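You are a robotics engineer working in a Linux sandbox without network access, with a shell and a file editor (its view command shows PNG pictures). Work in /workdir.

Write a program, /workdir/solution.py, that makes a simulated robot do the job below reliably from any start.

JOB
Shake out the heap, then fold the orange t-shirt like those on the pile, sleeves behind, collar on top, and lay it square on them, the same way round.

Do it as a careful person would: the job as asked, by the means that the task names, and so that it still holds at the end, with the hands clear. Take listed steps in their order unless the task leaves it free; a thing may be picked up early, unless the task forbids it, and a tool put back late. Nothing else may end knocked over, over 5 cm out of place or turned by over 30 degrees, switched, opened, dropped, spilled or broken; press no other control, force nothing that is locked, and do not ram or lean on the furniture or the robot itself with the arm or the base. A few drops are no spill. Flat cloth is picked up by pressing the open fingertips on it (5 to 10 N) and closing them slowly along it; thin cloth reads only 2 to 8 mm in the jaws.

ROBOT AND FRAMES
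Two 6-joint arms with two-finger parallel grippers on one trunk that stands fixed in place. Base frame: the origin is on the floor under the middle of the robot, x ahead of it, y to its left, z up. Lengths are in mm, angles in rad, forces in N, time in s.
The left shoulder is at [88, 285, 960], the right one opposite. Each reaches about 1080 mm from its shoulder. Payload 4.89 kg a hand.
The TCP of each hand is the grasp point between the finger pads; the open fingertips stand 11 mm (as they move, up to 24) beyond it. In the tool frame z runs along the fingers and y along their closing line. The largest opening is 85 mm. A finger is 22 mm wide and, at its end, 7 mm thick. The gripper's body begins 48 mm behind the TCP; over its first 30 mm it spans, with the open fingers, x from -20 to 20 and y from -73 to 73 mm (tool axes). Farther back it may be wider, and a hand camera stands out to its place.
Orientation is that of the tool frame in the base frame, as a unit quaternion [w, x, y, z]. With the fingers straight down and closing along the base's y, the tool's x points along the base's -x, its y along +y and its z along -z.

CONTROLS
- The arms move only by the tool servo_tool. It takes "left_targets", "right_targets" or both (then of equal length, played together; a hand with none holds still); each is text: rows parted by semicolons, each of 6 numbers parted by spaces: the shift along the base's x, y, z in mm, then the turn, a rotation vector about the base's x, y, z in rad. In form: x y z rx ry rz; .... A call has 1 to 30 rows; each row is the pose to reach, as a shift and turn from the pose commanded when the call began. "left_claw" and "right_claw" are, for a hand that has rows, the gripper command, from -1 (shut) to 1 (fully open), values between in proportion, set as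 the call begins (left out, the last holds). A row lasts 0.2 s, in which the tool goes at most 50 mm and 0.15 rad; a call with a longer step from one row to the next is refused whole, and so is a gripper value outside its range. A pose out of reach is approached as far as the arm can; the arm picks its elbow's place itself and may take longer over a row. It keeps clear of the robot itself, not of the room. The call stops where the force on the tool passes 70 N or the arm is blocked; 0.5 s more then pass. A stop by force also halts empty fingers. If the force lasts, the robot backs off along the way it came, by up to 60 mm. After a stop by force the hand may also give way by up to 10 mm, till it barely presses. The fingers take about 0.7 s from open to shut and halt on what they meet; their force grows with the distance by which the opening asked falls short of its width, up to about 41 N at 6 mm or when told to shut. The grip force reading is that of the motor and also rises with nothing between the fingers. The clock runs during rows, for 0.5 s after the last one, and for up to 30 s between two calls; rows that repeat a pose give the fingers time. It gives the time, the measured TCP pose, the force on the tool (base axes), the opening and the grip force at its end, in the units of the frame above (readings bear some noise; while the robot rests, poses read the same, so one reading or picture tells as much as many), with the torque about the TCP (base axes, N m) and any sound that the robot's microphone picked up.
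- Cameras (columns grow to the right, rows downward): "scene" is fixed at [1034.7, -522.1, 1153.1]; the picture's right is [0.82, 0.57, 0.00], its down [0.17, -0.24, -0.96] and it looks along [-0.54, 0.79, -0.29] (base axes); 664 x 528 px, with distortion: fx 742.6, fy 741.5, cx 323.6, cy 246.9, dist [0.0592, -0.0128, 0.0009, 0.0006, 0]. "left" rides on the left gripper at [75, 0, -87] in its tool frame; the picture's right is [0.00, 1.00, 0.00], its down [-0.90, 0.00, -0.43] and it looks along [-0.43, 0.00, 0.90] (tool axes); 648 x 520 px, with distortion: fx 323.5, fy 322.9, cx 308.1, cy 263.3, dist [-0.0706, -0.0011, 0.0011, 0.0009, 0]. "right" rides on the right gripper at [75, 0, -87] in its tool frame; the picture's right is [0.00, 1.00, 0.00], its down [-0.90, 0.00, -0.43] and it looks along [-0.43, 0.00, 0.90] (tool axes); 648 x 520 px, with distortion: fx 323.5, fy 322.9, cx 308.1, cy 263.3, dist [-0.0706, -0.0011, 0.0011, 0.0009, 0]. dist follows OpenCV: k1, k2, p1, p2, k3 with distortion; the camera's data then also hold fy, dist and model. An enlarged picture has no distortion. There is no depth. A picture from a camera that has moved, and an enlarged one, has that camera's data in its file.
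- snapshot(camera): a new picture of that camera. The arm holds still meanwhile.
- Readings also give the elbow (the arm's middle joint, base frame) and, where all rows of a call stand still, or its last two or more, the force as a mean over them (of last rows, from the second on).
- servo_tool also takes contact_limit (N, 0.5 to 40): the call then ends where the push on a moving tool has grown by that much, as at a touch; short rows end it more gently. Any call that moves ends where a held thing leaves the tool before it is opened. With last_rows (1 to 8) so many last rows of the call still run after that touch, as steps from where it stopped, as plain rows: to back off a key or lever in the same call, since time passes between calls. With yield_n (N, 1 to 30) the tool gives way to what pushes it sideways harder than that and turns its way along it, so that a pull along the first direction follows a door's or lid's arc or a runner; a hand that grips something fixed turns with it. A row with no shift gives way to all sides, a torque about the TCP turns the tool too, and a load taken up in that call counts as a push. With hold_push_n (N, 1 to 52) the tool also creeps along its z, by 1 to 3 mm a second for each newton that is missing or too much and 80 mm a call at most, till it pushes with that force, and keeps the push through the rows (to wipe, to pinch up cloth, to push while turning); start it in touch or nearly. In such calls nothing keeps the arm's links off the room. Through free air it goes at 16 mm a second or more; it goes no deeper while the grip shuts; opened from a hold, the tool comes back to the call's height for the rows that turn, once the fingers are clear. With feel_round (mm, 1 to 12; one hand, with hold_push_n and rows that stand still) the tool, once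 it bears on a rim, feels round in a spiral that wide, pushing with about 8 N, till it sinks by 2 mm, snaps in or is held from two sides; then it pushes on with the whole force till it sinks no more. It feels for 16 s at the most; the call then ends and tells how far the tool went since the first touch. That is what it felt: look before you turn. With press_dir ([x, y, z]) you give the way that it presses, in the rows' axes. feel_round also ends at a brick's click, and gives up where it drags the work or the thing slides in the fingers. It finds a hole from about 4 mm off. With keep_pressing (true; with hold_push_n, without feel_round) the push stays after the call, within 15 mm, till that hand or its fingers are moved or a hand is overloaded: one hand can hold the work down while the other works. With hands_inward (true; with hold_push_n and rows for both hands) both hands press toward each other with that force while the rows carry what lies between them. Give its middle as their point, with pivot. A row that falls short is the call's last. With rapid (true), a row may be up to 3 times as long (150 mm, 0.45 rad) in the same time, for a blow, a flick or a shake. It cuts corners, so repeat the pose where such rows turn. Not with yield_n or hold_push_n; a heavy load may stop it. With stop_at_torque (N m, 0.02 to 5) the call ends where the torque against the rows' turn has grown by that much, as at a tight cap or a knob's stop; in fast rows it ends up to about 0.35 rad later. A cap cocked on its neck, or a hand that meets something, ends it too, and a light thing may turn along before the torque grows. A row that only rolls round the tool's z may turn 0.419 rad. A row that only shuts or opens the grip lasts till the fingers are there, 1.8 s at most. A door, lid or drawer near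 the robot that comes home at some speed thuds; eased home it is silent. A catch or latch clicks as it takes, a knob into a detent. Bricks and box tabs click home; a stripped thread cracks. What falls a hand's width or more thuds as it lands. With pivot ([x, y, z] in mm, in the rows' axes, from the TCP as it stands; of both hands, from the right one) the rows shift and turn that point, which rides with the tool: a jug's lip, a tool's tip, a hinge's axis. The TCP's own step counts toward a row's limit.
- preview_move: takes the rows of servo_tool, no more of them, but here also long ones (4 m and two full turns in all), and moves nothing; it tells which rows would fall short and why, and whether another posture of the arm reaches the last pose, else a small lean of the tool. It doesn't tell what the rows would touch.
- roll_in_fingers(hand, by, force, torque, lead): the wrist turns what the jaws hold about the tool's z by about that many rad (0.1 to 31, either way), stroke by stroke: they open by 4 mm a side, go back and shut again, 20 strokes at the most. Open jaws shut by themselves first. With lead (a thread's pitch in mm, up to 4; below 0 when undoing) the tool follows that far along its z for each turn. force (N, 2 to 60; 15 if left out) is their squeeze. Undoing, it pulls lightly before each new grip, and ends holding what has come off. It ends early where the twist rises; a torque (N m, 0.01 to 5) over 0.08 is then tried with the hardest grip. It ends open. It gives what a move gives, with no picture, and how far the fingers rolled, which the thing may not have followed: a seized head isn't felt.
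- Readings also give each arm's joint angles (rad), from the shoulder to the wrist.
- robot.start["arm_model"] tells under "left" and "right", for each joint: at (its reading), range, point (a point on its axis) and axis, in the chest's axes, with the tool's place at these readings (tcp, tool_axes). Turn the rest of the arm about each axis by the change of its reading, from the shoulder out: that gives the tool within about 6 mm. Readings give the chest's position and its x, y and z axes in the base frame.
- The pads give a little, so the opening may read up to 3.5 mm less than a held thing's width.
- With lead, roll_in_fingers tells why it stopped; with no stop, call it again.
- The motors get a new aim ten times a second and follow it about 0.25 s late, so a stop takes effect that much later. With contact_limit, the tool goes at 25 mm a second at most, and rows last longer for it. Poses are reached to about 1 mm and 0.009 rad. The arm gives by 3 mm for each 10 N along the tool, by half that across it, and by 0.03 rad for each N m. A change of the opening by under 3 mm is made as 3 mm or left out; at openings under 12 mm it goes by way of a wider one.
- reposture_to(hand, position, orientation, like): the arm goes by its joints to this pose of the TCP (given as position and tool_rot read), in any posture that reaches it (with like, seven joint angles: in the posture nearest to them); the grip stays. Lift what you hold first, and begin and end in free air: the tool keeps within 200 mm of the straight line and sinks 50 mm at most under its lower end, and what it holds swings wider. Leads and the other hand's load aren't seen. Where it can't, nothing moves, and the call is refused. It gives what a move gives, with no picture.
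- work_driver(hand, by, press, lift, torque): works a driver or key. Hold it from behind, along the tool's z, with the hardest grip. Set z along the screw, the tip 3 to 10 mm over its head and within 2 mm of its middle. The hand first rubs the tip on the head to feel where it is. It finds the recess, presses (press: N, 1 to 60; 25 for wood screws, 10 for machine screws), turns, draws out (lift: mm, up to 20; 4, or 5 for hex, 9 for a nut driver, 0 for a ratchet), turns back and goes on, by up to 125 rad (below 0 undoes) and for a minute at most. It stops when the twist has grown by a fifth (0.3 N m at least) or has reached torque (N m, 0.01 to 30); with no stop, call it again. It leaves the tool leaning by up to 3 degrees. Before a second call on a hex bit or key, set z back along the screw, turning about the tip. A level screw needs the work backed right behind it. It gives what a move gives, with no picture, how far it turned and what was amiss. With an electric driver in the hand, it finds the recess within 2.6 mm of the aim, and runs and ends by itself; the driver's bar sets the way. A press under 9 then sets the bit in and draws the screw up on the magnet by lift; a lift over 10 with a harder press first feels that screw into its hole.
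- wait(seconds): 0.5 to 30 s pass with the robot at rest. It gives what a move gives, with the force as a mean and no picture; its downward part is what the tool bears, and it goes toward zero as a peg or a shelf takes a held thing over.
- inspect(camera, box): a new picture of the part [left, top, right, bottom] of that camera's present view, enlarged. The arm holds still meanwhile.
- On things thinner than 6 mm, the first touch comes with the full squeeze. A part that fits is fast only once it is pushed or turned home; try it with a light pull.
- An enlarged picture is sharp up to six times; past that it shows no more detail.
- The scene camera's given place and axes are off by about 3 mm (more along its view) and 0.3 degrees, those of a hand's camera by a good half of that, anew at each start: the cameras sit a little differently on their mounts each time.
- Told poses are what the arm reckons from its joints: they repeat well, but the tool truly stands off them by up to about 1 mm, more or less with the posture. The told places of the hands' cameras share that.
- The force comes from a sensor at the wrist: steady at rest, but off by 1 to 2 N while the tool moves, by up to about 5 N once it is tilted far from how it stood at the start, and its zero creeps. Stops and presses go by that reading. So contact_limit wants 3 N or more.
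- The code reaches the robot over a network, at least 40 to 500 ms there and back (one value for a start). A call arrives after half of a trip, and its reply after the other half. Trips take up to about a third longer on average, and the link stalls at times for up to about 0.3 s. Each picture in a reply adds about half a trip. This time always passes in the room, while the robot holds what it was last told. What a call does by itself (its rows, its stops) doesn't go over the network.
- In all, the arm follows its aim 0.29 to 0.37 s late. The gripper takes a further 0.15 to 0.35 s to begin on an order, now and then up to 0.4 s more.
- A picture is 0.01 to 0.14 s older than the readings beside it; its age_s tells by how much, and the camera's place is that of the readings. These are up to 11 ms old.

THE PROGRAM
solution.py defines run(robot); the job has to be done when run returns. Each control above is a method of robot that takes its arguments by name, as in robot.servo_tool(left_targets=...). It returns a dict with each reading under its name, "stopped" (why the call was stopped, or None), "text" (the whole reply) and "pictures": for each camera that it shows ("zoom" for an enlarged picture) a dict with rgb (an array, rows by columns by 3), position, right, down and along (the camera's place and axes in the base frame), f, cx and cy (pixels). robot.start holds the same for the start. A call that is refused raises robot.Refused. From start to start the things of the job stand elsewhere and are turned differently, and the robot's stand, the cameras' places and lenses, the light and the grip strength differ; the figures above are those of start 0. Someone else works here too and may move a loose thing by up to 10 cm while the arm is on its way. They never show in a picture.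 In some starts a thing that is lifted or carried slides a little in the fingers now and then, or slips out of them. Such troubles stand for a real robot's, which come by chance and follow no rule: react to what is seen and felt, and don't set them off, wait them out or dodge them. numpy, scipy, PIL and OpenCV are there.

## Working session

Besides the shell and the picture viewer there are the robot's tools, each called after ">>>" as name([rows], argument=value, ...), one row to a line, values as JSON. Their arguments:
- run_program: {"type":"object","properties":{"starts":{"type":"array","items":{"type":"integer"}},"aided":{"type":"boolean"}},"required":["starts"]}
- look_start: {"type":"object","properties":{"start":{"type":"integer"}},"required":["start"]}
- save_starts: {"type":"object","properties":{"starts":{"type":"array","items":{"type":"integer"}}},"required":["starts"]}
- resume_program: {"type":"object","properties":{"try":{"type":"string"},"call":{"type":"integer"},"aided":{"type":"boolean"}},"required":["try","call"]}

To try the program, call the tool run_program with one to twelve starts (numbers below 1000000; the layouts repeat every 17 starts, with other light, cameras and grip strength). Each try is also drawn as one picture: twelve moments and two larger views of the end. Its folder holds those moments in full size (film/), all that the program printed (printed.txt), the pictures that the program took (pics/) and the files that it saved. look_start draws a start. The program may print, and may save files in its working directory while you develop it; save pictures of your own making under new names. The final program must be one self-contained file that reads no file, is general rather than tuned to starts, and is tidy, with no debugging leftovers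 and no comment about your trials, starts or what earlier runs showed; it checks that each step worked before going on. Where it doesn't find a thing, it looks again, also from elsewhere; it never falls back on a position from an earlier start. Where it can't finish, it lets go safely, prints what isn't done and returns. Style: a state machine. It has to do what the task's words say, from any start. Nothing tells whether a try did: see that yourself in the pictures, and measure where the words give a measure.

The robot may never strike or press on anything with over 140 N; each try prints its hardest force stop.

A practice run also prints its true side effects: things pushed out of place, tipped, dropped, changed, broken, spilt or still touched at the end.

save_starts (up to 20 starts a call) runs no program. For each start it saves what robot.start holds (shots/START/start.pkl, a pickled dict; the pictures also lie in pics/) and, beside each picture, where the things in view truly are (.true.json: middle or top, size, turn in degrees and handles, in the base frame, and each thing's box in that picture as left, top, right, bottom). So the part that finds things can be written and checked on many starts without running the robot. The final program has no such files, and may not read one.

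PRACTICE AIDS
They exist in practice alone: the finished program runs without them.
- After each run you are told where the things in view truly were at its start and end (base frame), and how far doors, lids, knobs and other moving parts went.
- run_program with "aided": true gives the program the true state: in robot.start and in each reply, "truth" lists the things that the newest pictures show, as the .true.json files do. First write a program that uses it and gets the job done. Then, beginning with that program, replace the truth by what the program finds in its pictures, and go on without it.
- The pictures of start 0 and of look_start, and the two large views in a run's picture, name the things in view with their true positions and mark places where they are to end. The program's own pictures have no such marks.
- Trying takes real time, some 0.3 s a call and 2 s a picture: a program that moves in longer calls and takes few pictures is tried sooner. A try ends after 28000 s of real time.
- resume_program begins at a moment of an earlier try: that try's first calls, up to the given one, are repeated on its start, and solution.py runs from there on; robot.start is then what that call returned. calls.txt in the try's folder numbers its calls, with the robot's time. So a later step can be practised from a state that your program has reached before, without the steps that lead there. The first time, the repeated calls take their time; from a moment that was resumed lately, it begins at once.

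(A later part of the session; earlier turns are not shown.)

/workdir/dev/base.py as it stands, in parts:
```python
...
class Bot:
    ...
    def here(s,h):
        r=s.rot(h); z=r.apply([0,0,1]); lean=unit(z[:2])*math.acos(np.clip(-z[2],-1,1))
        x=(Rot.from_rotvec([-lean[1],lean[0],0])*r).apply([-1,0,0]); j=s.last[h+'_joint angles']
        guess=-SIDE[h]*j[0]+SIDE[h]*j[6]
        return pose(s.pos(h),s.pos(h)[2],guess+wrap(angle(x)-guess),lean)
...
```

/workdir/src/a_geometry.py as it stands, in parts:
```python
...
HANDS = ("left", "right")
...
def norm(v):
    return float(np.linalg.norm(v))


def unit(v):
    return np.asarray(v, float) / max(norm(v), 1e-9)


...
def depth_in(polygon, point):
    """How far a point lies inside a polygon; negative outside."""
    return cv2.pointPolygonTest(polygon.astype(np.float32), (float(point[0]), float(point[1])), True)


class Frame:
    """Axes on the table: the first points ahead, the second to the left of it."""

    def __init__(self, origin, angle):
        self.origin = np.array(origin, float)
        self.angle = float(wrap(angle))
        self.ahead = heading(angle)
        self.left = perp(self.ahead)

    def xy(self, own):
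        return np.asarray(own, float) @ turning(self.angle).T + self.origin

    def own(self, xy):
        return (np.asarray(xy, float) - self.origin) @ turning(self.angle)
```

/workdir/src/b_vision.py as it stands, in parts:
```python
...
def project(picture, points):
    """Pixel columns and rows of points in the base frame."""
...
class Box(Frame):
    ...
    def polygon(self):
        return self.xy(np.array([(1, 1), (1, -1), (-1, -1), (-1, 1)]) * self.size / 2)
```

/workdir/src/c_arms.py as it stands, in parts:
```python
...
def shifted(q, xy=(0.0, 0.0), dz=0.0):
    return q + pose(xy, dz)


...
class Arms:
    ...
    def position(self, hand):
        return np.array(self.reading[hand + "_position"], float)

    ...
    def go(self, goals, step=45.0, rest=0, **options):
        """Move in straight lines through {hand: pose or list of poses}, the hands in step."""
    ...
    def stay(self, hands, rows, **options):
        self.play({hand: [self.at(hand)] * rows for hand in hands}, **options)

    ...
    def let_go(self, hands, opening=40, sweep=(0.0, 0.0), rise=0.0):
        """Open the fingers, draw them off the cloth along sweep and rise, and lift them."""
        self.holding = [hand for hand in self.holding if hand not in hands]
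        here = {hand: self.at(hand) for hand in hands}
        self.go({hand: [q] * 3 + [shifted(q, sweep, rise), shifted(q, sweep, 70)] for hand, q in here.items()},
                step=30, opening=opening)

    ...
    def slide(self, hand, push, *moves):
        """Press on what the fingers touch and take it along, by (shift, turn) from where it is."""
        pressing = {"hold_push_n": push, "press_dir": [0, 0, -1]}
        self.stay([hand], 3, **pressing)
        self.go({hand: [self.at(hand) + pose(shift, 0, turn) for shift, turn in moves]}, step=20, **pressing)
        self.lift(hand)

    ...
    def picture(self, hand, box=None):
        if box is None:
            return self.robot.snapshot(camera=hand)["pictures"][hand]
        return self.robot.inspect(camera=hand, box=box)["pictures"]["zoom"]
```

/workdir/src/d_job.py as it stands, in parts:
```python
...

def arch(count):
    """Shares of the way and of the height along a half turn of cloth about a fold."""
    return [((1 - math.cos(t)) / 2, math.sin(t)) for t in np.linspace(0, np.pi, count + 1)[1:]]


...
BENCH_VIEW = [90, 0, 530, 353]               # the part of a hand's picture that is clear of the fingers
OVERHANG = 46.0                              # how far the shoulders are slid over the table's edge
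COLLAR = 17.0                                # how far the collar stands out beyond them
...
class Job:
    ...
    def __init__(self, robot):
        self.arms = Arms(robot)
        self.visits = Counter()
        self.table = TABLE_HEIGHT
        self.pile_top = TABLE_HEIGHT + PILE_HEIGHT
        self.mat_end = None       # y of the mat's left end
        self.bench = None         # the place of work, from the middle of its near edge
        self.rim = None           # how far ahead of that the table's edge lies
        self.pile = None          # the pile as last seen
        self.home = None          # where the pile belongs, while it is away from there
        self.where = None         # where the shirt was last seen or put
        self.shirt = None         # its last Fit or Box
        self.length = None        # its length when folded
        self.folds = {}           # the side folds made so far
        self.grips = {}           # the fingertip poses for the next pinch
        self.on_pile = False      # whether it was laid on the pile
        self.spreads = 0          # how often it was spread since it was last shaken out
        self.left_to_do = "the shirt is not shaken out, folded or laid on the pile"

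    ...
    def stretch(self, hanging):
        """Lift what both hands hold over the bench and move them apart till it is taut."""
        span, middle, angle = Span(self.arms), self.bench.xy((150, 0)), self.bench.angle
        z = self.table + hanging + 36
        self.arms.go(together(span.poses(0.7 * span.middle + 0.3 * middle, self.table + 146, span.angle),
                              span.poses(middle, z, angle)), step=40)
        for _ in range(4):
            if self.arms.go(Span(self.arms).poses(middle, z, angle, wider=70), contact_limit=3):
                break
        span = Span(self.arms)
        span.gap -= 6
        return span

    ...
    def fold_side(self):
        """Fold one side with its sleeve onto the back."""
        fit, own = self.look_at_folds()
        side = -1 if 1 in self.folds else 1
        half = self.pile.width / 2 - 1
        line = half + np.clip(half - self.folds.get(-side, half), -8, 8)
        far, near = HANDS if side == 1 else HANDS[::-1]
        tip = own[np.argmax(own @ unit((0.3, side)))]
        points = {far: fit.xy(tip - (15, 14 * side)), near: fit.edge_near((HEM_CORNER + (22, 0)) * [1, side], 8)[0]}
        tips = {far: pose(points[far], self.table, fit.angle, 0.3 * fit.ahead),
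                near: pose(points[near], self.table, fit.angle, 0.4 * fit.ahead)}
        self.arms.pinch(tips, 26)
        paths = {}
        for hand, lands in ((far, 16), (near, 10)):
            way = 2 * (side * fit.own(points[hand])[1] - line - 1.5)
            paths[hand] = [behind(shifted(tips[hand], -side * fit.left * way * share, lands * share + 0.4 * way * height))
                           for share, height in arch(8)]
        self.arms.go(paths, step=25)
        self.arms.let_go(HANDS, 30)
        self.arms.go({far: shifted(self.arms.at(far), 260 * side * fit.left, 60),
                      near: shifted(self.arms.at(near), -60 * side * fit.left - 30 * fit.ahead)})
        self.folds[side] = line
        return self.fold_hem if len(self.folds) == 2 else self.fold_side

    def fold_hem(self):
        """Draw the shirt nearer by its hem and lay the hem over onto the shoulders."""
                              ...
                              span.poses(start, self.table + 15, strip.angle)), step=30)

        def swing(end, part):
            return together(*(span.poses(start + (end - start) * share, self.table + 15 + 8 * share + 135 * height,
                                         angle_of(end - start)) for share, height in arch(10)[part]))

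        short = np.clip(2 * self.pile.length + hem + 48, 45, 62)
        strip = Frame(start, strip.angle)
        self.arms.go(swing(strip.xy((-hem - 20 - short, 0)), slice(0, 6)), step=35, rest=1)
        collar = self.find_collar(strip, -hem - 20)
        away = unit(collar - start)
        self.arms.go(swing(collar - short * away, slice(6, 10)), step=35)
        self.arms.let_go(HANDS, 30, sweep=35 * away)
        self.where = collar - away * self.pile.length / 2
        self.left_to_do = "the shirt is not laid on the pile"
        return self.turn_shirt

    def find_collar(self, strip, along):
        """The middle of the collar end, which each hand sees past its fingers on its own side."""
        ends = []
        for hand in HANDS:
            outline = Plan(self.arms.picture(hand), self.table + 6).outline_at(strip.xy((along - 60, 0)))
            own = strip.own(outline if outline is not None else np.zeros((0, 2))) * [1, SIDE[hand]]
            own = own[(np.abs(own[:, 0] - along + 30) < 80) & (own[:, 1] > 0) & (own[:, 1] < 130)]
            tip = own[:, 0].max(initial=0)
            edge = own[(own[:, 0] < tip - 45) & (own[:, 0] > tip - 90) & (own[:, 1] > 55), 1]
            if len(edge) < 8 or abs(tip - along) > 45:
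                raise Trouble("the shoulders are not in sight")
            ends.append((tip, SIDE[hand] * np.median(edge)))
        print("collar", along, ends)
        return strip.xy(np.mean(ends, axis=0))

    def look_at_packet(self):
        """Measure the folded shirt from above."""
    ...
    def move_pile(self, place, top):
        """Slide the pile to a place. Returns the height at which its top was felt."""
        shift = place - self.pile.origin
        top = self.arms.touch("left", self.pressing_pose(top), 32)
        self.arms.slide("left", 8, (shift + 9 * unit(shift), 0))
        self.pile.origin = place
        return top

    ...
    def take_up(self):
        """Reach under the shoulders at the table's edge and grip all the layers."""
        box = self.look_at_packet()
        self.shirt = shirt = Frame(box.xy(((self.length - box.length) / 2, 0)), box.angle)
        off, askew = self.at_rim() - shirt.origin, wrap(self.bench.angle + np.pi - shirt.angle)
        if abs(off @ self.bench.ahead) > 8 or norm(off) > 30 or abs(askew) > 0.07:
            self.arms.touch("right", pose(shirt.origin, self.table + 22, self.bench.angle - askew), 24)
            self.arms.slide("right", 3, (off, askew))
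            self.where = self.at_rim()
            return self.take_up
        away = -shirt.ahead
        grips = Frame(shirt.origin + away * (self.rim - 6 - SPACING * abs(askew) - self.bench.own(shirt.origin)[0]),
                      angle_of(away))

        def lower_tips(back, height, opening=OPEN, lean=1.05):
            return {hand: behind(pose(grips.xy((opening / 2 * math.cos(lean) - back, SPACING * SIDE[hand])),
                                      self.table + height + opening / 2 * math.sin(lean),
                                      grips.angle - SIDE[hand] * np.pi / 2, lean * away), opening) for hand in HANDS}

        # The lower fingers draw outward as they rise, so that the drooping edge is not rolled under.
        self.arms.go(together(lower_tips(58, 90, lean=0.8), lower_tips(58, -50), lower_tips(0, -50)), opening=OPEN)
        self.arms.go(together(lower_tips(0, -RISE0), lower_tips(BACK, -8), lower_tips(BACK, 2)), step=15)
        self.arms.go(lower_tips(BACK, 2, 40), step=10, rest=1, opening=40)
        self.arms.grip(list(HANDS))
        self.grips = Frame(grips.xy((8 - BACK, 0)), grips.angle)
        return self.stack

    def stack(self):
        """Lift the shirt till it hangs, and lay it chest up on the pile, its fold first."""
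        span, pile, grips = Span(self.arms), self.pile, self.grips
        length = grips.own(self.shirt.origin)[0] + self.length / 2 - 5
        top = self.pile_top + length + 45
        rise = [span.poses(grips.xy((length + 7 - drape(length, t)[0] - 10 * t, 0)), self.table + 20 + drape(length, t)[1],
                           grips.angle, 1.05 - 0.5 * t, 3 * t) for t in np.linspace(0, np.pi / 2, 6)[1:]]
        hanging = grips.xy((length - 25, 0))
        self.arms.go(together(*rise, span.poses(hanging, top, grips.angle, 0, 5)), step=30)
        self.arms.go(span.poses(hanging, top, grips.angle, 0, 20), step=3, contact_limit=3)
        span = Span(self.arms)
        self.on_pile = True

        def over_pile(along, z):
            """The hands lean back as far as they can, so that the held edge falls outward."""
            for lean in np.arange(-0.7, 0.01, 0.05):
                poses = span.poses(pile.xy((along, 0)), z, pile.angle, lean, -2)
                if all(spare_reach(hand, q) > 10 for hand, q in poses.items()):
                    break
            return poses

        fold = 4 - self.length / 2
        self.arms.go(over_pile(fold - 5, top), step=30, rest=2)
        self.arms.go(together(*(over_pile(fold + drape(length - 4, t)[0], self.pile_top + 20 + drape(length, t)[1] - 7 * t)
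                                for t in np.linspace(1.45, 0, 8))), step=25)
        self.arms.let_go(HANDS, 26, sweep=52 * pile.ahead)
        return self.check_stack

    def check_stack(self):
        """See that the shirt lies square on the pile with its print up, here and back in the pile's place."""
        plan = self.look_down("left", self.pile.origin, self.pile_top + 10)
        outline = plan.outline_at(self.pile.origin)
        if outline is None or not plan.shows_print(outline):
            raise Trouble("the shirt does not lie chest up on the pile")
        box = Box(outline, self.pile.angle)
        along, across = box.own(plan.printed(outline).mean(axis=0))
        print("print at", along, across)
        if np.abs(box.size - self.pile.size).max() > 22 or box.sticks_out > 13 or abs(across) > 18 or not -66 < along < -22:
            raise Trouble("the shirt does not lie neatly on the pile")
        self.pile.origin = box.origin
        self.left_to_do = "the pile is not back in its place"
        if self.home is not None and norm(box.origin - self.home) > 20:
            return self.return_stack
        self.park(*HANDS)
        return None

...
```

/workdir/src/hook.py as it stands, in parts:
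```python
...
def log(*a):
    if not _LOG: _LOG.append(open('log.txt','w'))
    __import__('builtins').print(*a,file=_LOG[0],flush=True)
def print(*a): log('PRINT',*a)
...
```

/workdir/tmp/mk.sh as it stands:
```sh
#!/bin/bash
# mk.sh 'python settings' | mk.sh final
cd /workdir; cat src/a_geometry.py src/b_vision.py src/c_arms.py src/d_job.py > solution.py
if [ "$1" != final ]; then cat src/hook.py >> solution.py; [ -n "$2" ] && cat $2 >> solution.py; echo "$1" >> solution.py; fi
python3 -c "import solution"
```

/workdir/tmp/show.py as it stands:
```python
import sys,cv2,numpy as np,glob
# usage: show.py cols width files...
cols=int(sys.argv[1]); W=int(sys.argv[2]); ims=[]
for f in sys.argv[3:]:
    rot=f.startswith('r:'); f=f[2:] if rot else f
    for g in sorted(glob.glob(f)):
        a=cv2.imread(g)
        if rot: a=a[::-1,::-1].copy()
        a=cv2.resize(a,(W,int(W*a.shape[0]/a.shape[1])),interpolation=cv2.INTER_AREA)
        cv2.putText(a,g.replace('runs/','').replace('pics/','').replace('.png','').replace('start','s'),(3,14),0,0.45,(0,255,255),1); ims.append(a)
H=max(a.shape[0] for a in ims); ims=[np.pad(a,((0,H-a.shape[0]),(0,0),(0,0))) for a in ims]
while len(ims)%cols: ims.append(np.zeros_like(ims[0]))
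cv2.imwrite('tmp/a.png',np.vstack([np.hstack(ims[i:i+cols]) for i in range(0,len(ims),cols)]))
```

View /workdir/tmp/a.png

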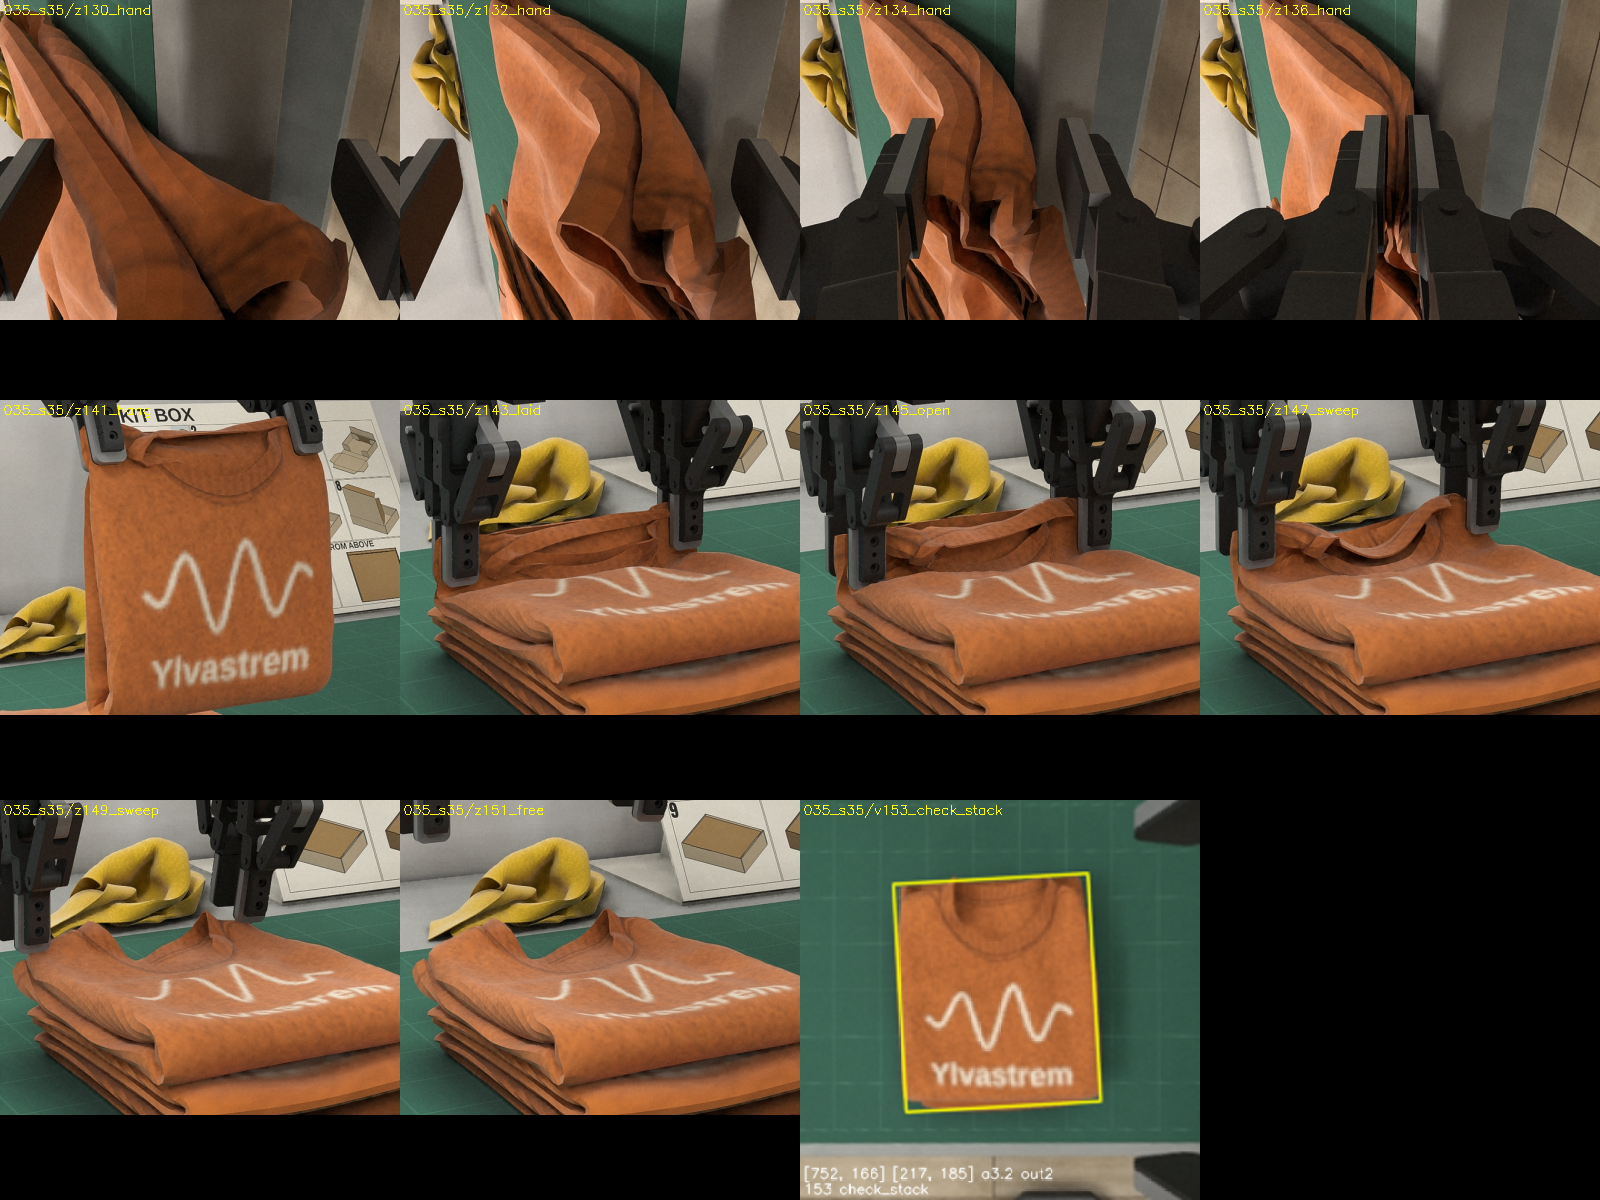

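```bash
cd /workdir; python3 - <<'E'
s=open('src/d_job.py').read()
def rep(a,b):
    global s
    assert a in s, a
    s=s.replace(a,b)
rep("lower_tips(0, -RISE0), lower_tips(BACK, -8), lower_tips(BACK, 2)","lower_tips(0, -26), lower_tips(8, -8), lower_tips(8, 2)")
rep("lower_tips(BACK, 2, 40)","lower_tips(8, 2, 40)")
rep("        self.grips = Frame(grips.xy((8 - BACK, 0)), grips.angle)\n","        self.held = grips\n")
rep("self.pile, self.grips\n","self.pile, self.held\n")
rep("        self.on_pile = False      # whether","        self.held = None          # the line along which the folded shirt is gripped\n        self.on_pile = False      # whether")
rep("OVERHANG = 46.0 ","OVERHANG = 36.0 ")
rep('''def arch(count):
    """Shares of the way and of the height along a half turn of cloth about a fold."""
    return [((1 - math.cos(t)) / 2, math.sin(t)) for t in np.linspace(0, np.pi, count + 1)[1:]]
''','''# Shares of the way and of the height along a fold; cloth that comes down too steeply pleats.
ARCH_UP = [(0.04, 0.38), (0.15, 0.71), (0.31, 0.92), (0.5, 1.0), (0.62, 0.85)]
ARCH_DOWN = [(0.96, 0.05), (1.0, 0.0)]
''')
rep("for share, height in arch(8)]","for share, height in ARCH_UP + ARCH_DOWN]")
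rep("for share, height in arch(10)[part]))","for share, height in part))")
rep("slice(0, 6)","ARCH_UP"); rep("slice(6, 10)","ARCH_DOWN")
rep("sweep=35 * away)","sweep=35 * away, rise=4)")
rep("sweep=52 * pile.ahead)","sweep=50 * pile.ahead, rise=10)")
rep("points = {far: fit.xy(tip - (15, 14 * side)), near:","points = {far: inside(fit.outline, fit.xy(tip - (12, 14 * side)), 12), near:")
rep('self.arms.slide("left", 8, ','self.arms.slide("left", 14, ')
rep('''        print("collar", along, ends)\n''','''        print("collar", round(along), np.round(ends).tolist())\n''')
rep('''print("print at", along, across)''','''print("print at", round(along), round(across))''')
open('src/d_job.py','w').write(s)
s=open('src/a_geometry.py').read()
rep('''class Frame:''','''def inside(polygon, point, depth):
    """The place nearest to a point that lies at least so deep in a polygon."""
    near = point + np.stack(np.meshgrid(*[np.arange(-24.0, 25.0, 2.0)] * 2), -1).reshape(-1, 2)
    return min(near, key=lambda p: norm(p - point) + 5 * max(depth - depth_in(polygon, p), 0))


class Frame:''')
open('src/a_geometry.py','w').write(s)
s=open('src/c_arms.py').read()
rep('''        self.go({hand: [q] * 3 + [shifted(q, sweep, rise), shifted(q, sweep, 70)] for hand, q in here.items()},
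                step=30, opening=opening)''','''        way = [(np.multiply(sweep, share), dz) for share, dz in [(0, 0)] * 3 + [(0.28, rise), (1, rise), (1, 70)]]
        self.go({hand: [shifted(q, *move) for move in way] for hand, q in here.items()}, step=30, opening=opening)''')
rep('''        self.stay([hand], 3, **pressing)
''','''        for _ in range(4):
            self.stay([hand], 3, **pressing)
            if self.reading[hand + "_contact_force"][2] > 0.8 * push - 2:
                break
''')
open('src/c_arms.py','w').write(s)
E
tmp/mk.sh "STOP={'recover':1}; LIMIT=480"
```

```text
(no output)
```

>>> run_program(starts=[39,41,45,47,52,56,60,66])

```text
start 39: the program ran to its end; ended at 320 s after 137 calls; force stops 0; side effects: none; picture: runs/036_start39/film.png
truly, at the start (base frame, mm): orange t-shirt middle [792.0, 167.0, 762.0], its own corners (two of the hem, then the upper outer ends) [[713.0, 172.0, 731.0], [786.0, 171.0, 731.0], [829.0, 63.0, 731.0], [747.0, 250.0, 731.0]], the middle of its top edge [873.0, 134.0, 735.0], 21% lying open; folded orange t-shirt middle [861.0, 427.0, 761.0], turned -86.0 degrees; folded orange t-shirt middle [875.0, 422.0, 740.0], turned -88.0 degrees
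truly, at the end (base frame, mm): orange t-shirt middle [733.0, -164.0, 755.0], its own corners (two of the hem, then the upper outer ends) [[784.0, -162.0, 731.0], [842.0, -119.0, 750.0], [672.0, -168.0, 743.0], [716.0, -113.0, 731.0]], the middle of its top edge [812.0, -222.0, 736.0], 20% lying open

start 41: the program ran to its end; ended at 484 s after 195 calls; force stops 0; side effects: merch tee is still touched; picture: runs/036_start41/film.png
truly, at the start (base frame, mm): orange t-shirt middle [826.0, 234.0, 762.0], its own corners (two of the hem, then the upper outer ends) [[747.0, 229.0, 731.0], [819.0, 238.0, 731.0], [876.0, 136.0, 731.0], [770.0, 311.0, 731.0]], the middle of its top edge [910.0, 212.0, 735.0], 21% lying open; folded orange t-shirt middle [854.0, 571.0, 761.0], turned -122.0 degrees; folded orange t-shirt middle [856.0, 564.0, 740.0], turned -125.0 degrees
truly, at the end (base frame, mm): orange t-shirt middle [732.0, -20.0, 738.0], its own corners (two of the hem, then the upper outer ends) [[721.0, 219.0, 748.0], [857.0, 148.0, 737.0], [844.0, -157.0, 739.0], [853.0, -92.0, 739.0]], the middle of its top edge [684.0, -204.0, 754.0], 52% lying open; duster middle [1182.0, 37.0, 747.0], its own corners [[1141.0, 154.0, 732.0], [1190.0, 79.0, 731.0], [1233.0, -57.0, 731.0], [1201.0, 103.0, 733.0]], 22% lying open; folded orange t-shirt middle [858.0, 571.0, 740.0], turned -124.0 degrees; folded orange t-shirt middle [856.0, 578.0, 761.0], turned -121.0 degrees

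start 45: the program ran to its end; ended at 481 s after 185 calls; force stops 0; side effects: none; picture: runs/036_start45/film.png
truly, at the start (base frame, mm): orange t-shirt middle [825.0, 198.0, 762.0], its own corners (two of the hem, then the upper outer ends) [[748.0, 178.0, 731.0], [818.0, 200.0, 731.0], [893.0, 111.0, 731.0], [756.0, 262.0, 731.0]], the middle of its top edge [912.0, 192.0, 735.0], 21% lying open; folded orange t-shirt middle [869.0, 441.0, 761.0], turned -65.0 degrees; folded orange t-shirt middle [881.0, 436.0, 740.0], turned -68.0 degrees
truly, at the end (base frame, mm): orange t-shirt middle [714.0, -33.0, 736.0], its own corners (two of the hem, then the upper outer ends) [[770.0, 12.0, 731.0], [584.0, 210.0, 734.0], [893.0, 101.0, 732.0], [614.0, -274.0, 738.0]], the middle of its top edge [839.0, -147.0, 732.0], 64% lying open; folded orange t-shirt middle [871.0, 447.0, 761.0], turned -65.0 degrees; folded orange t-shirt middle [884.0, 443.0, 740.0], turned -68.0 degrees

start 47: the program ran to its end; ended at 488 s after 192 calls; force stops 0; side effects: merch tee is still touched; picture: runs/036_start47/film.png
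truly, at the start (base frame, mm): orange t-shirt middle [850.0, 177.0, 762.0], its own corners (two of the hem, then the upper outer ends) [[771.0, 171.0, 731.0], [843.0, 181.0, 731.0], [902.0, 80.0, 731.0], [793.0, 253.0, 731.0]], the middle of its top edge [934.0, 157.0, 735.0], 20% lying open
truly, at the end (base frame, mm): orange t-shirt middle [740.0, 125.0, 748.0], its own corners (two of the hem, then the upper outer ends) [[656.0, 10.0, 732.0], [794.0, 207.0, 745.0], [752.0, 96.0, 782.0], [672.0, -36.0, 731.0]], the middle of its top edge [845.0, 52.0, 732.0], 33% lying open; folded orange t-shirt middle [913.0, 465.0, 761.0], turned -82.0 degrees; folded orange t-shirt middle [927.0, 464.0, 740.0], turned -84.0 degrees

start 52: the program ran to its end; ended at 496 s after 192 calls; force stops 0; side effects: none; picture: runs/036_start52/film.png
truly, at the start (base frame, mm): orange t-shirt middle [843.0, 281.0, 762.0], its own corners (two of the hem, then the upper outer ends) [[769.0, 310.0, 731.0], [838.0, 287.0, 731.0], [847.0, 171.0, 731.0], [825.0, 374.0, 731.0]], the middle of its top edge [909.0, 225.0, 735.0], 20% lying open; folded orange t-shirt middle [843.0, 563.0, 761.0], turned -90.0 degrees; folded orange t-shirt middle [853.0, 554.0, 740.0], turned -92.0 degrees
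truly, at the end (base frame, mm): orange t-shirt middle [831.0, 3.0, 738.0], its own corners (two of the hem, then the upper outer ends) [[613.0, -53.0, 746.0], [614.0, 12.0, 748.0], [945.0, -12.0, 744.0], [925.0, 38.0, 756.0]], the middle of its top edge [1024.0, 36.0, 732.0], 51% lying open; box leaflet middle [1192.0, -300.0, 863.0], turned -90.0 degrees; duster middle [1132.0, 37.0, 747.0], its own corners [[1091.0, 154.0, 732.0], [1140.0, 79.0, 731.0], [1183.0, -57.0, 731.0], [1151.0, 103.0, 733.0]], 22% lying open

start 56: the program ran to its end; ended at 481 s after 183 calls; force stops 0; side effects: none; picture: runs/036_start56/film.png
truly, at the start (base frame, mm): orange t-shirt middle [792.0, 167.0, 762.0], its own corners (two of the hem, then the upper outer ends) [[713.0, 172.0, 731.0], [786.0, 171.0, 731.0], [829.0, 63.0, 731.0], [747.0, 250.0, 731.0]], the middle of its top edge [873.0, 134.0, 735.0], 21% lying open
truly, at the end (base frame, mm): orange t-shirt middle [685.0, 29.0, 738.0], its own corners (two of the hem, then the upper outer ends) [[884.0, -108.0, 732.0], [851.0, 188.0, 731.0], [566.0, 170.0, 739.0], [634.0, -194.0, 732.0]], the middle of its top edge [569.0, 22.0, 728.0], 66% lying open; folded orange t-shirt middle [864.0, 433.0, 761.0], turned -85.0 degrees; folded orange t-shirt middle [878.0, 429.0, 740.0], turned -88.0 degrees

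start 60: the program ran to its end; ended at 484 s after 186 calls; force stops 0; side effects: merch tee is still touched; picture: runs/036_start60/film.png
truly, at the start (base frame, mm): orange t-shirt middle [863.0, 207.0, 762.0], its own corners (two of the hem, then the upper outer ends) [[789.0, 235.0, 731.0], [859.0, 213.0, 731.0], [869.0, 97.0, 731.0], [844.0, 300.0, 731.0]], the middle of its top edge [931.0, 153.0, 735.0], 21% lying open; folded orange t-shirt middle [788.0, 544.0, 761.0], turned -87.0 degrees; folded orange t-shirt middle [799.0, 538.0, 740.0], turned -90.0 degrees
truly, at the end (base frame, mm): orange t-shirt middle [718.0, -190.0, 756.0], its own corners (two of the hem, then the upper outer ends) [[767.0, -166.0, 816.0], [764.0, -261.0, 754.0], [676.0, -237.0, 731.0], [699.0, -122.0, 731.0]], the middle of its top edge [800.0, -212.0, 732.0], 14% lying open

start 66: the program ran to its end; ended at 487 s after 163 calls; force stops 0; side effects: merch tee is still touched; picture: runs/036_start66/film.png
truly, at the start (base frame, mm): orange t-shirt middle [824.0, 155.0, 762.0], its own corners (two of the hem, then the upper outer ends) [[748.0, 133.0, 731.0], [817.0, 157.0, 731.0], [894.0, 69.0, 731.0], [753.0, 218.0, 731.0]], the middle of its top edge [911.0, 151.0, 735.0], 20% lying open
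truly, at the end (base frame, mm): orange t-shirt middle [752.0, -14.0, 748.0], its own corners (two of the hem, then the upper outer ends) [[741.0, -244.0, 742.0], [683.0, -67.0, 732.0], [664.0, 153.0, 736.0], [705.0, 27.0, 737.0]], the middle of its top edge [845.0, 116.0, 732.0], 36% lying open; folded orange t-shirt middle [850.0, 516.0, 761.0], turned -76.0 degrees; folded orange t-shirt middle [863.0, 518.0, 740.0], turned -78.0 degrees
```

```bash
cd /workdir; cat > tmp/sum.sh <<'E'
#!/bin/bash
# sum.sh NNN : compact log + key pictures
cd /workdir; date; fs=""
for d in runs/$1_*; do echo -n "${d#runs/}: "; grep -e '^==' -e PRINT -e box -e Error -e 'stop at' $d/log.txt | sed 's/ (after call \([0-9]*\)).*//; s/^== //; s/   box \[[^]]*\] /b/; s/PRINT //' | tr '\n' '|' | sed 's/^survey|measure|b[^|]*|\(b[^|]*\)|find_end/\1/; s/pick_up|shake_out|draw_out|judge/PSDJ/g; s/spread|judge/S/g'; grep '^[0-9]' $d/log.txt | tail -1 | cut -d' ' -f3
for p in "fold_hem head" "turn_shirt tail" "take_up tail" "fetch_pile tail" "check_stack tail"; do set -- $1 $p; f=$(ls $d/v*$2.png 2>/dev/null| $3 -1); fs="$fs ${f:-tmp/blank.png}"; done; done
python3 tmp/show.py 10 200 $fs
E
chmod +x tmp/sum.sh; python3 -c "
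import cv2,numpy as np; cv2.imwrite('tmp/blank.png',np.zeros((360,360,3),np.uint8))"; tmp/sum.sh 036
```

```text
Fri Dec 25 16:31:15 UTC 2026
036_start39: b[218, 176] a4.3 out4|PSDJ|S|fold_side|fold_side|fold_hem|collar 417 [[412.0, 94.0], [413.0, -72.0]]|turn_shirt|b[231, 172] a-1.0 out2|fetch_pile|b[218, 176] a4.4 out4|fetch_pile|b[218, 177] a4.4 out2|take_up|b[215, 170] a-178.0 out2|stack|check_stack|b[238, 197] a5.6 out67|print at -39 9|check_stack: the shirt does not lie neatly on the pile|recover|clear_pile|put_aside|clear_pile|b[219, 177] a4.3 out3|clear_pile|b[217, 176] a4.5 out4|find_end|pick_up|shake_out|shake_out: the shirt slipped out of the fingers|recover|stop at recover|t320
036_start41: b[222, 180] a-31.7 out4|PSDJ|PSDJ|S|fold_side|fold_side|fold_hem|collar 419 [[421.0, 101.0], [422.0, -81.0]]|turn_shirt|b[236, 191] a0.6 out4|fetch_pile|b[223, 180] a-31.8 out4|fetch_pile|b[223, 180] a-30.8 out3|take_up|b[224, 190] a-173.8 out3|take_up|b[217, 191] a-179.2 out2|stack|check_stack|b[236, 205] a-33.5 out45|print at -43 -1|check_stack: the shirt does not lie neatly on the pile|recover|clear_pile|put_aside|clear_pile|b[223, 181] a-30.9 out3|clear_pile|b[222, 180] a-31.0 out4|find_end|pick_up|shake_out|draw_out|shake_out|draw_out|judge|pick_up|shake_out|stop at shake_out|t484
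036_start45: b[224, 181] a25.4 out3|PSDJ|PSDJ|S|fold_side|fold_side|fold_hem|collar 415 [[416.0, 102.0], [422.0, -84.0]]|turn_shirt|b[233, 186] a0.5 out2|fetch_pile|b[223, 181] a25.2 out3|fetch_pile|b[225, 181] a25.6 out3|take_up|b[215, 185] a-176.5 out3|stack|check_stack|b[307, 207] a33.9 out32|print at -9 16|check_stack: the shirt does not lie neatly on the pile|recover|clear_pile|put_aside|clear_pile|b[225, 181] a25.3 out3|clear_pile|b[223, 181] a25.6 out3|find_end|pick_up|shake_out|draw_out|shake_out|draw_out|judge|spread|stop at spread|t480
036_start47: b[220, 178] a8.2 out4|PSDJ|PSDJ|S|PSDJ|S|fold_side|fold_side|fold_hem|collar 412 [[406.0, 94.0], [415.0, -78.0]]|turn_shirt|b[228, 176] a-7.2 out4|fetch_pile|b[220, 178] a8.4 out4|fetch_pile|b[220, 178] a8.6 out4|take_up|b[207, 174] a-177.6 out2|stack|check_stack|b[226, 186] a10.9 out21|print at -46 12|check_stack: the shirt does not lie neatly on the pile|recover|clear_pile|put_aside|clear_pile|b[220, 178] a8.4 out4|clear_pile|b[219, 178] a8.7 out3|find_end|pick_up|shake_out|draw_out|stop at draw_out|t488
036_start52: b[222, 180] a0.3 out3|PSDJ|PSDJ|PSDJ|find_end|PSDJ|PSDJ|find_end|PSDJ|find_end|PSDJ|S|fold_side|fold_side|fold_hem|stop at fold_hem|t496
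036_start56: b[221, 179] a4.5 out3|PSDJ|S|PSDJ|S|fold_side|fold_side|fold_hem|collar 415 [[412.0, 97.0], [415.0, -90.0]]|turn_shirt|b[238, 186] a0.6 out3|fetch_pile|b[220, 179] a4.3 out4|fetch_pile|b[220, 179] a5.0 out4|take_up|b[219, 187] a-178.8 out3|stack|check_stack|b[253, 206] a9.9 out47|print at -30 22|check_stack: the shirt does not lie neatly on the pile|recover|clear_pile|put_aside|clear_pile|b[221, 178] a4.9 out4|clear_pile|b[220, 179] a5.4 out4|find_end|PSDJ|stop at judge|t480
036_start60: b[218, 176] a2.6 out4|PSDJ|find_end|PSDJ|PSDJ|S|fold_side|fold_side|fold_hem|collar 413 [[403.0, 92.0], [409.0, -76.0]]|turn_shirt|b[238, 176] a7.2 out2|fetch_pile|b[219, 176] a2.9 out4|fetch_pile|b[219, 178] a3.3 out3|take_up|b[228, 176] a-180.0 out0|take_up|b[216, 177] a-179.5 out2|stack|check_stack|b[247, 198] a6.9 out56|print at -30 -2|check_stack: the shirt does not lie neatly on the pile|recover|clear_pile|put_aside|clear_pile|b[219, 178] a2.9 out2|clear_pile|b[218, 177] a2.8 out3|find_end|pick_up|shake_out|stop at shake_out|t484
036_start66: b[218, 177] a14.6 out3|PSDJ|PSDJ|S|fold_side|fold_side|fold_hem|fold_hem: the fingers closed on nothing|fold_hem|collar 408 [[412.0, 60.0], [410.0, -114.0]]|turn_shirt|b[242, 191] a-3.4 out4|turn_shirt: the shirt is not folded neatly|recover|judge|find_end|pick_up|shake_out|draw_out|shake_out|draw_out|judge|find_end|pick_up|shake_out|draw_out|shake_out|draw_out|stop at draw_out|t487
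```

View /workdir/tmp/a.png

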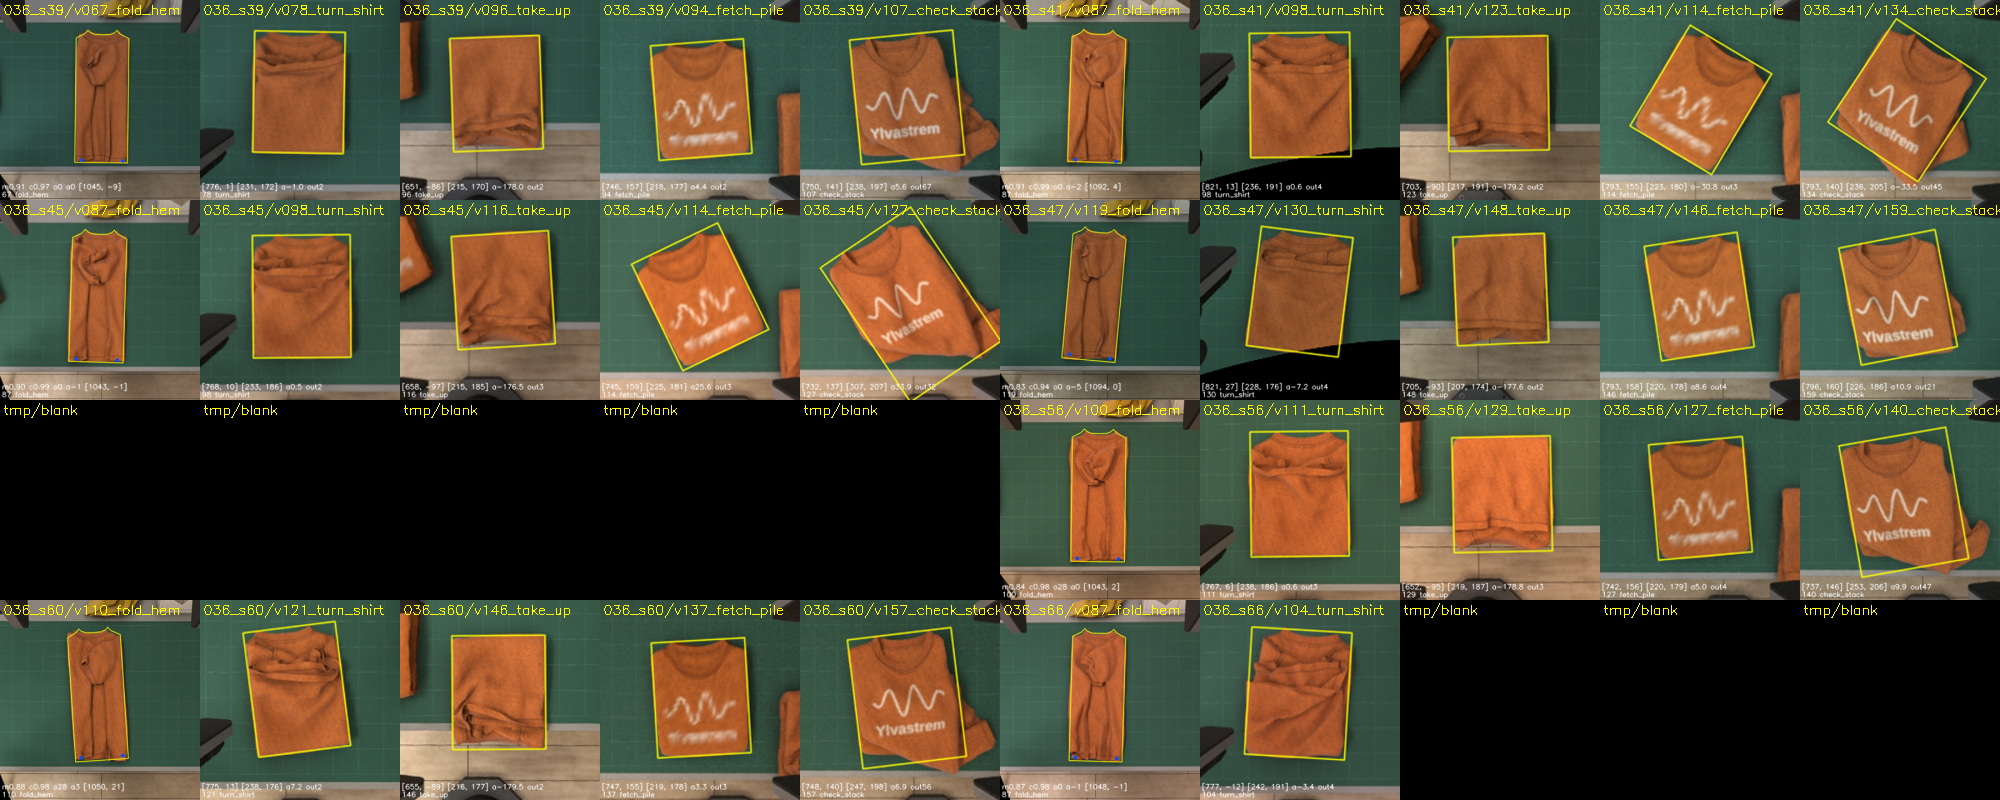

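```bash
cd /workdir; ls runs/036_start39/state*fold_hem*; cat > tmp/ex5.py <<'E'
def hand(job,h='right'):
    z=job.arms.picture(h,[110,130,510,450]); cv2.imwrite('z%03d_hand.png'%_N[0],z['rgb'][:,:,::-1])
def zoom(job, p, name, r=55):
    pic0=SCENE[0] or job.arms.picture('scene'); SCENE[0]=pic0
    u,v=project(pic0,np.array(p,float)); u=int(np.clip(u,r,663-r)); v=int(np.clip(v,r,527-r))
    z=job.arms.picture('scene',[u-r,v-int(r*.8),u+r,v+int(r*.8)]); cv2.imwrite('z%03d_%s.png'%(_N[0],name),z['rgb'][:,:,::-1])
SCENE=[None]
def EXTRA(job,state):
    arms=job.arms; lg=arms.let_go
    def let_go(hands,opening=40,sweep=(0,0),rise=0):
        at=(arms.position('left')+arms.position('right'))/2-[30,0,20]; u=unit(sweep)
        def see(): zoom(job,at,'s',85)
        see(); hand(job); arms.holding=[]
        arms.stay(HANDS,3,opening=opening); see(); hand(job)
        for d,z in SW:
            arms.go({h:shifted(arms.at(h),d*u,z) for h in HANDS},step=30); see()
        arms.go({h:shifted(arms.at(h),dz=70) for h in HANDS}); see()
    arms.let_go=let_go
    job.fold_hem(); arms.let_go=lg
    job.look_at_packet()
E
tmp/mk.sh "SW=[(17,0),(18,0)]; RESUME='/workdir/runs/036_start39/state_65_fold_hem.pkl'" tmp/ex5.py; python3 tmp/show.py 8 250 'runs/036_start52/v*judge.png' 'runs/036_start52/v*draw_out.png'  'runs/036_start60/v0[0-8]*judge.png' 'runs/036_start47/v0*judge.png'
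```

```text
runs/036_start39/state_65_fold_hem.pkl
```

View /workdir/tmp/a.png

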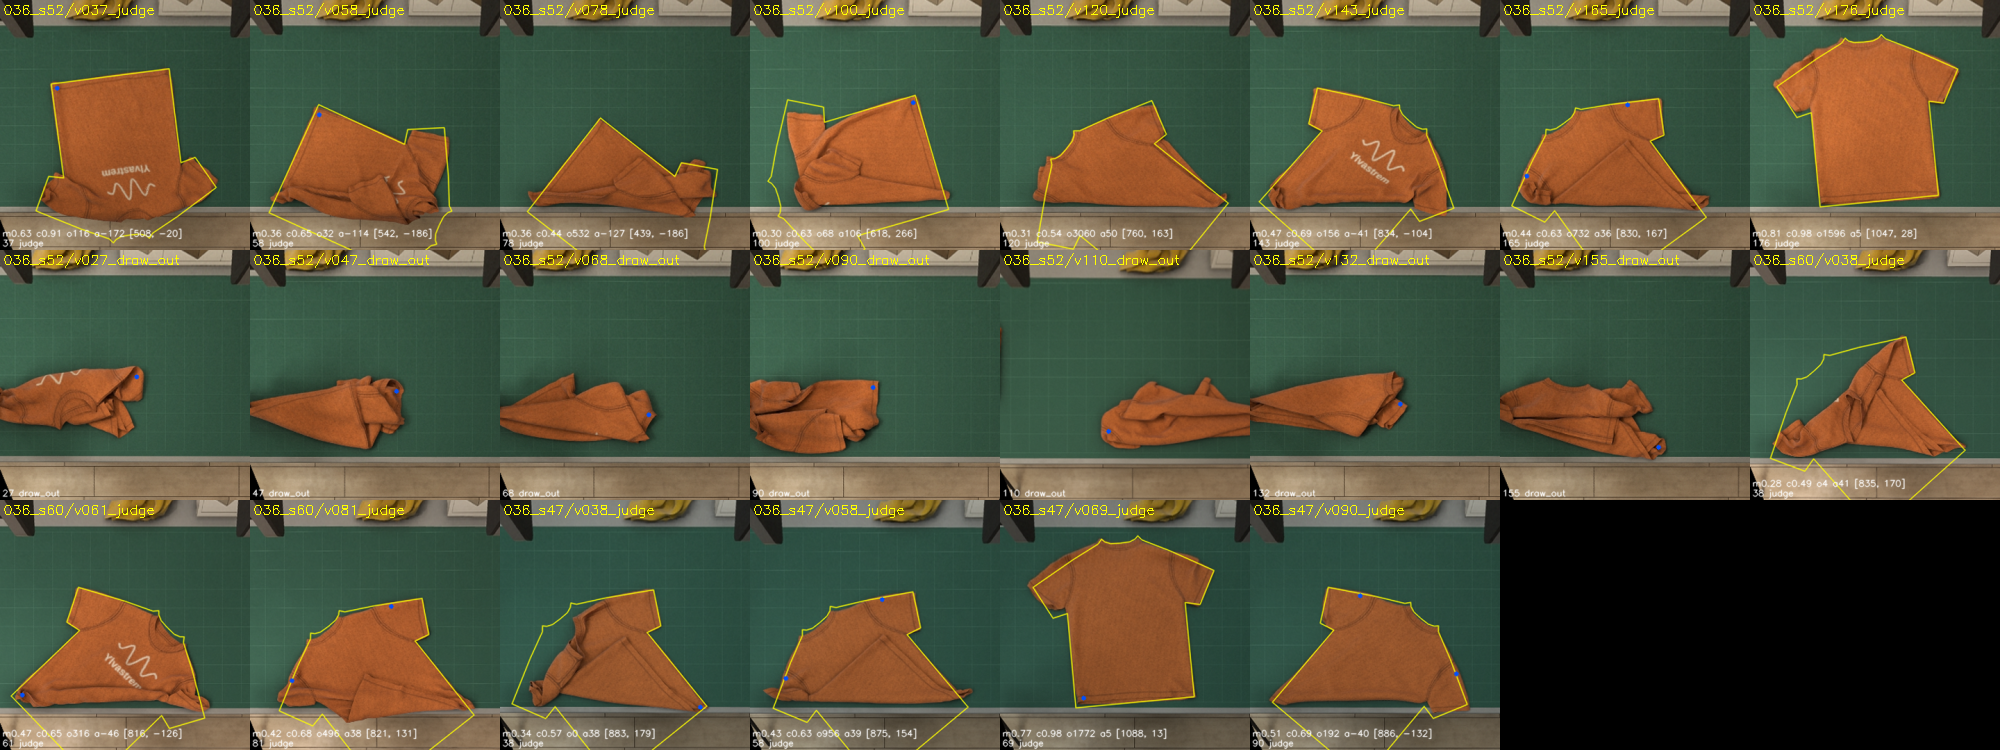

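>>> resume_program(try="036_start39", call=65)

```text
start 39: the program ran to its end; ended at 183 s after 24 calls; force stops 0; side effects: none; picture: runs/037_start39/film.png
truly, at the start (base frame, mm): orange t-shirt middle [792.0, 167.0, 762.0], its own corners (two of the hem, then the upper outer ends) [[713.0, 172.0, 731.0], [786.0, 171.0, 731.0], [829.0, 63.0, 731.0], [747.0, 250.0, 731.0]], the middle of its top edge [873.0, 134.0, 735.0], 21% lying open; folded orange t-shirt middle [861.0, 427.0, 761.0], turned -86.0 degrees; folded orange t-shirt middle [875.0, 422.0, 740.0], turned -88.0 degrees
truly, at the end (base frame, mm): orange t-shirt middle [764.0, 0.0, 743.0], its own corners (two of the hem, then the upper outer ends) [[848.0, -19.0, 750.0], [843.0, 45.0, 751.0], [794.0, -27.0, 741.0], [802.0, 35.0, 747.0]], the middle of its top edge [892.0, 3.0, 732.0], 28% lying open; folded orange t-shirt middle [861.0, 427.0, 761.0], turned -86.0 degrees; folded orange t-shirt middle [875.0, 422.0, 740.0], turned -88.0 degrees
```

```bash
cd /workdir; d=$(ls -d runs/* | tail -1); echo $d; cat $d/log.txt | cut -c1-150; python3 tmp/show.py 4 450 "$d/z*.png" "$(ls $d/v*.png | tail -1)"
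```

```text
runs/037_start39
66 r887 t157  L[566, 380, 950] y-0.00 l0.00 F[-1, 0, -1] w85.2 R[646, -21, 1200] y0.01 l0.12 F[1, 0, 0] w85.2
   fit m0.91 c0.96 o0 a0 [1046, -9]
68 r895 t161  L[619, 62, 762] y-1.58 l0.00 F[0, 0, 1] w30.1 R[617, -74, 762] y1.56 l0.01 F[1, 0, 1] w30.4
69 r905 t162  L[619, 63, 758] y-1.58 l0.01 F[-1, 0, 5] w30.1 R[617, -74, 758] y1.56 l0.00 F[0, 1, 4] w30.4
70 r921 t164  L[620, 62, 758] y-1.58 l0.01 F[0, 2, 8] w2.8 R[617, -74, 758] y1.56 l0.01 F[0, 0, 7] w2.5
71 r939 t166  L[457, 65, 766] y-1.57 l0.01 F[0, 0, -1] w2.8 R[456, -72, 767] y1.56 l0.00 F[1, 1, 0] w2.5
72 r968 t169  L[687, 61, 888] y-1.58 l0.00 F[-1, 0, -1] w2.8 R[685, -74, 889] y1.56 l0.00 F[1, 1, 1] w2.5
PRINT collar 417 [[412.0, 94.0], [413.0, -72.0]]
75 r998 t172  L[822, 69, 778] y-1.55 l0.00 F[-2, 0, 0] w2.8 R[823, -67, 778] y1.58 l0.00 F[1, 1, 0] w2.5
79 r1023 t175  L[821, 69, 777] y-1.55 l0.00 F[-1, 0, 0] w30.1 R[823, -67, 778] y1.58 l0.00 F[1, 0, 0] w30.4
82 r1036 t176  L[838, 69, 777] y-1.55 l0.00 F[-1, 0, -1] w30.1 R[840, -66, 777] y1.58 l0.00 F[1, 1, 1] w30.4
84 r1047 t177  L[856, 69, 777] y-1.55 l0.00 F[-1, 0, -1] w30.1 R[858, -66, 778] y1.58 l0.00 F[1, 0, 0] w30.4
86 r1058 t179  L[856, 70, 847] y-1.55 l0.00 F[0, 0, -1] w30.1 R[858, -66, 847] y1.58 l0.00 F[1, 0, 0] w30.4
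88 r1067 t182  L[566, 380, 951] y-0.00 l0.00 F[0, 0, -1] w85.2 R[784, 50, 1055] y1.57 l0.36 F[2, 0, 0] w85.2
   box [780, -2] [233, 175] a-0.9 out3
```

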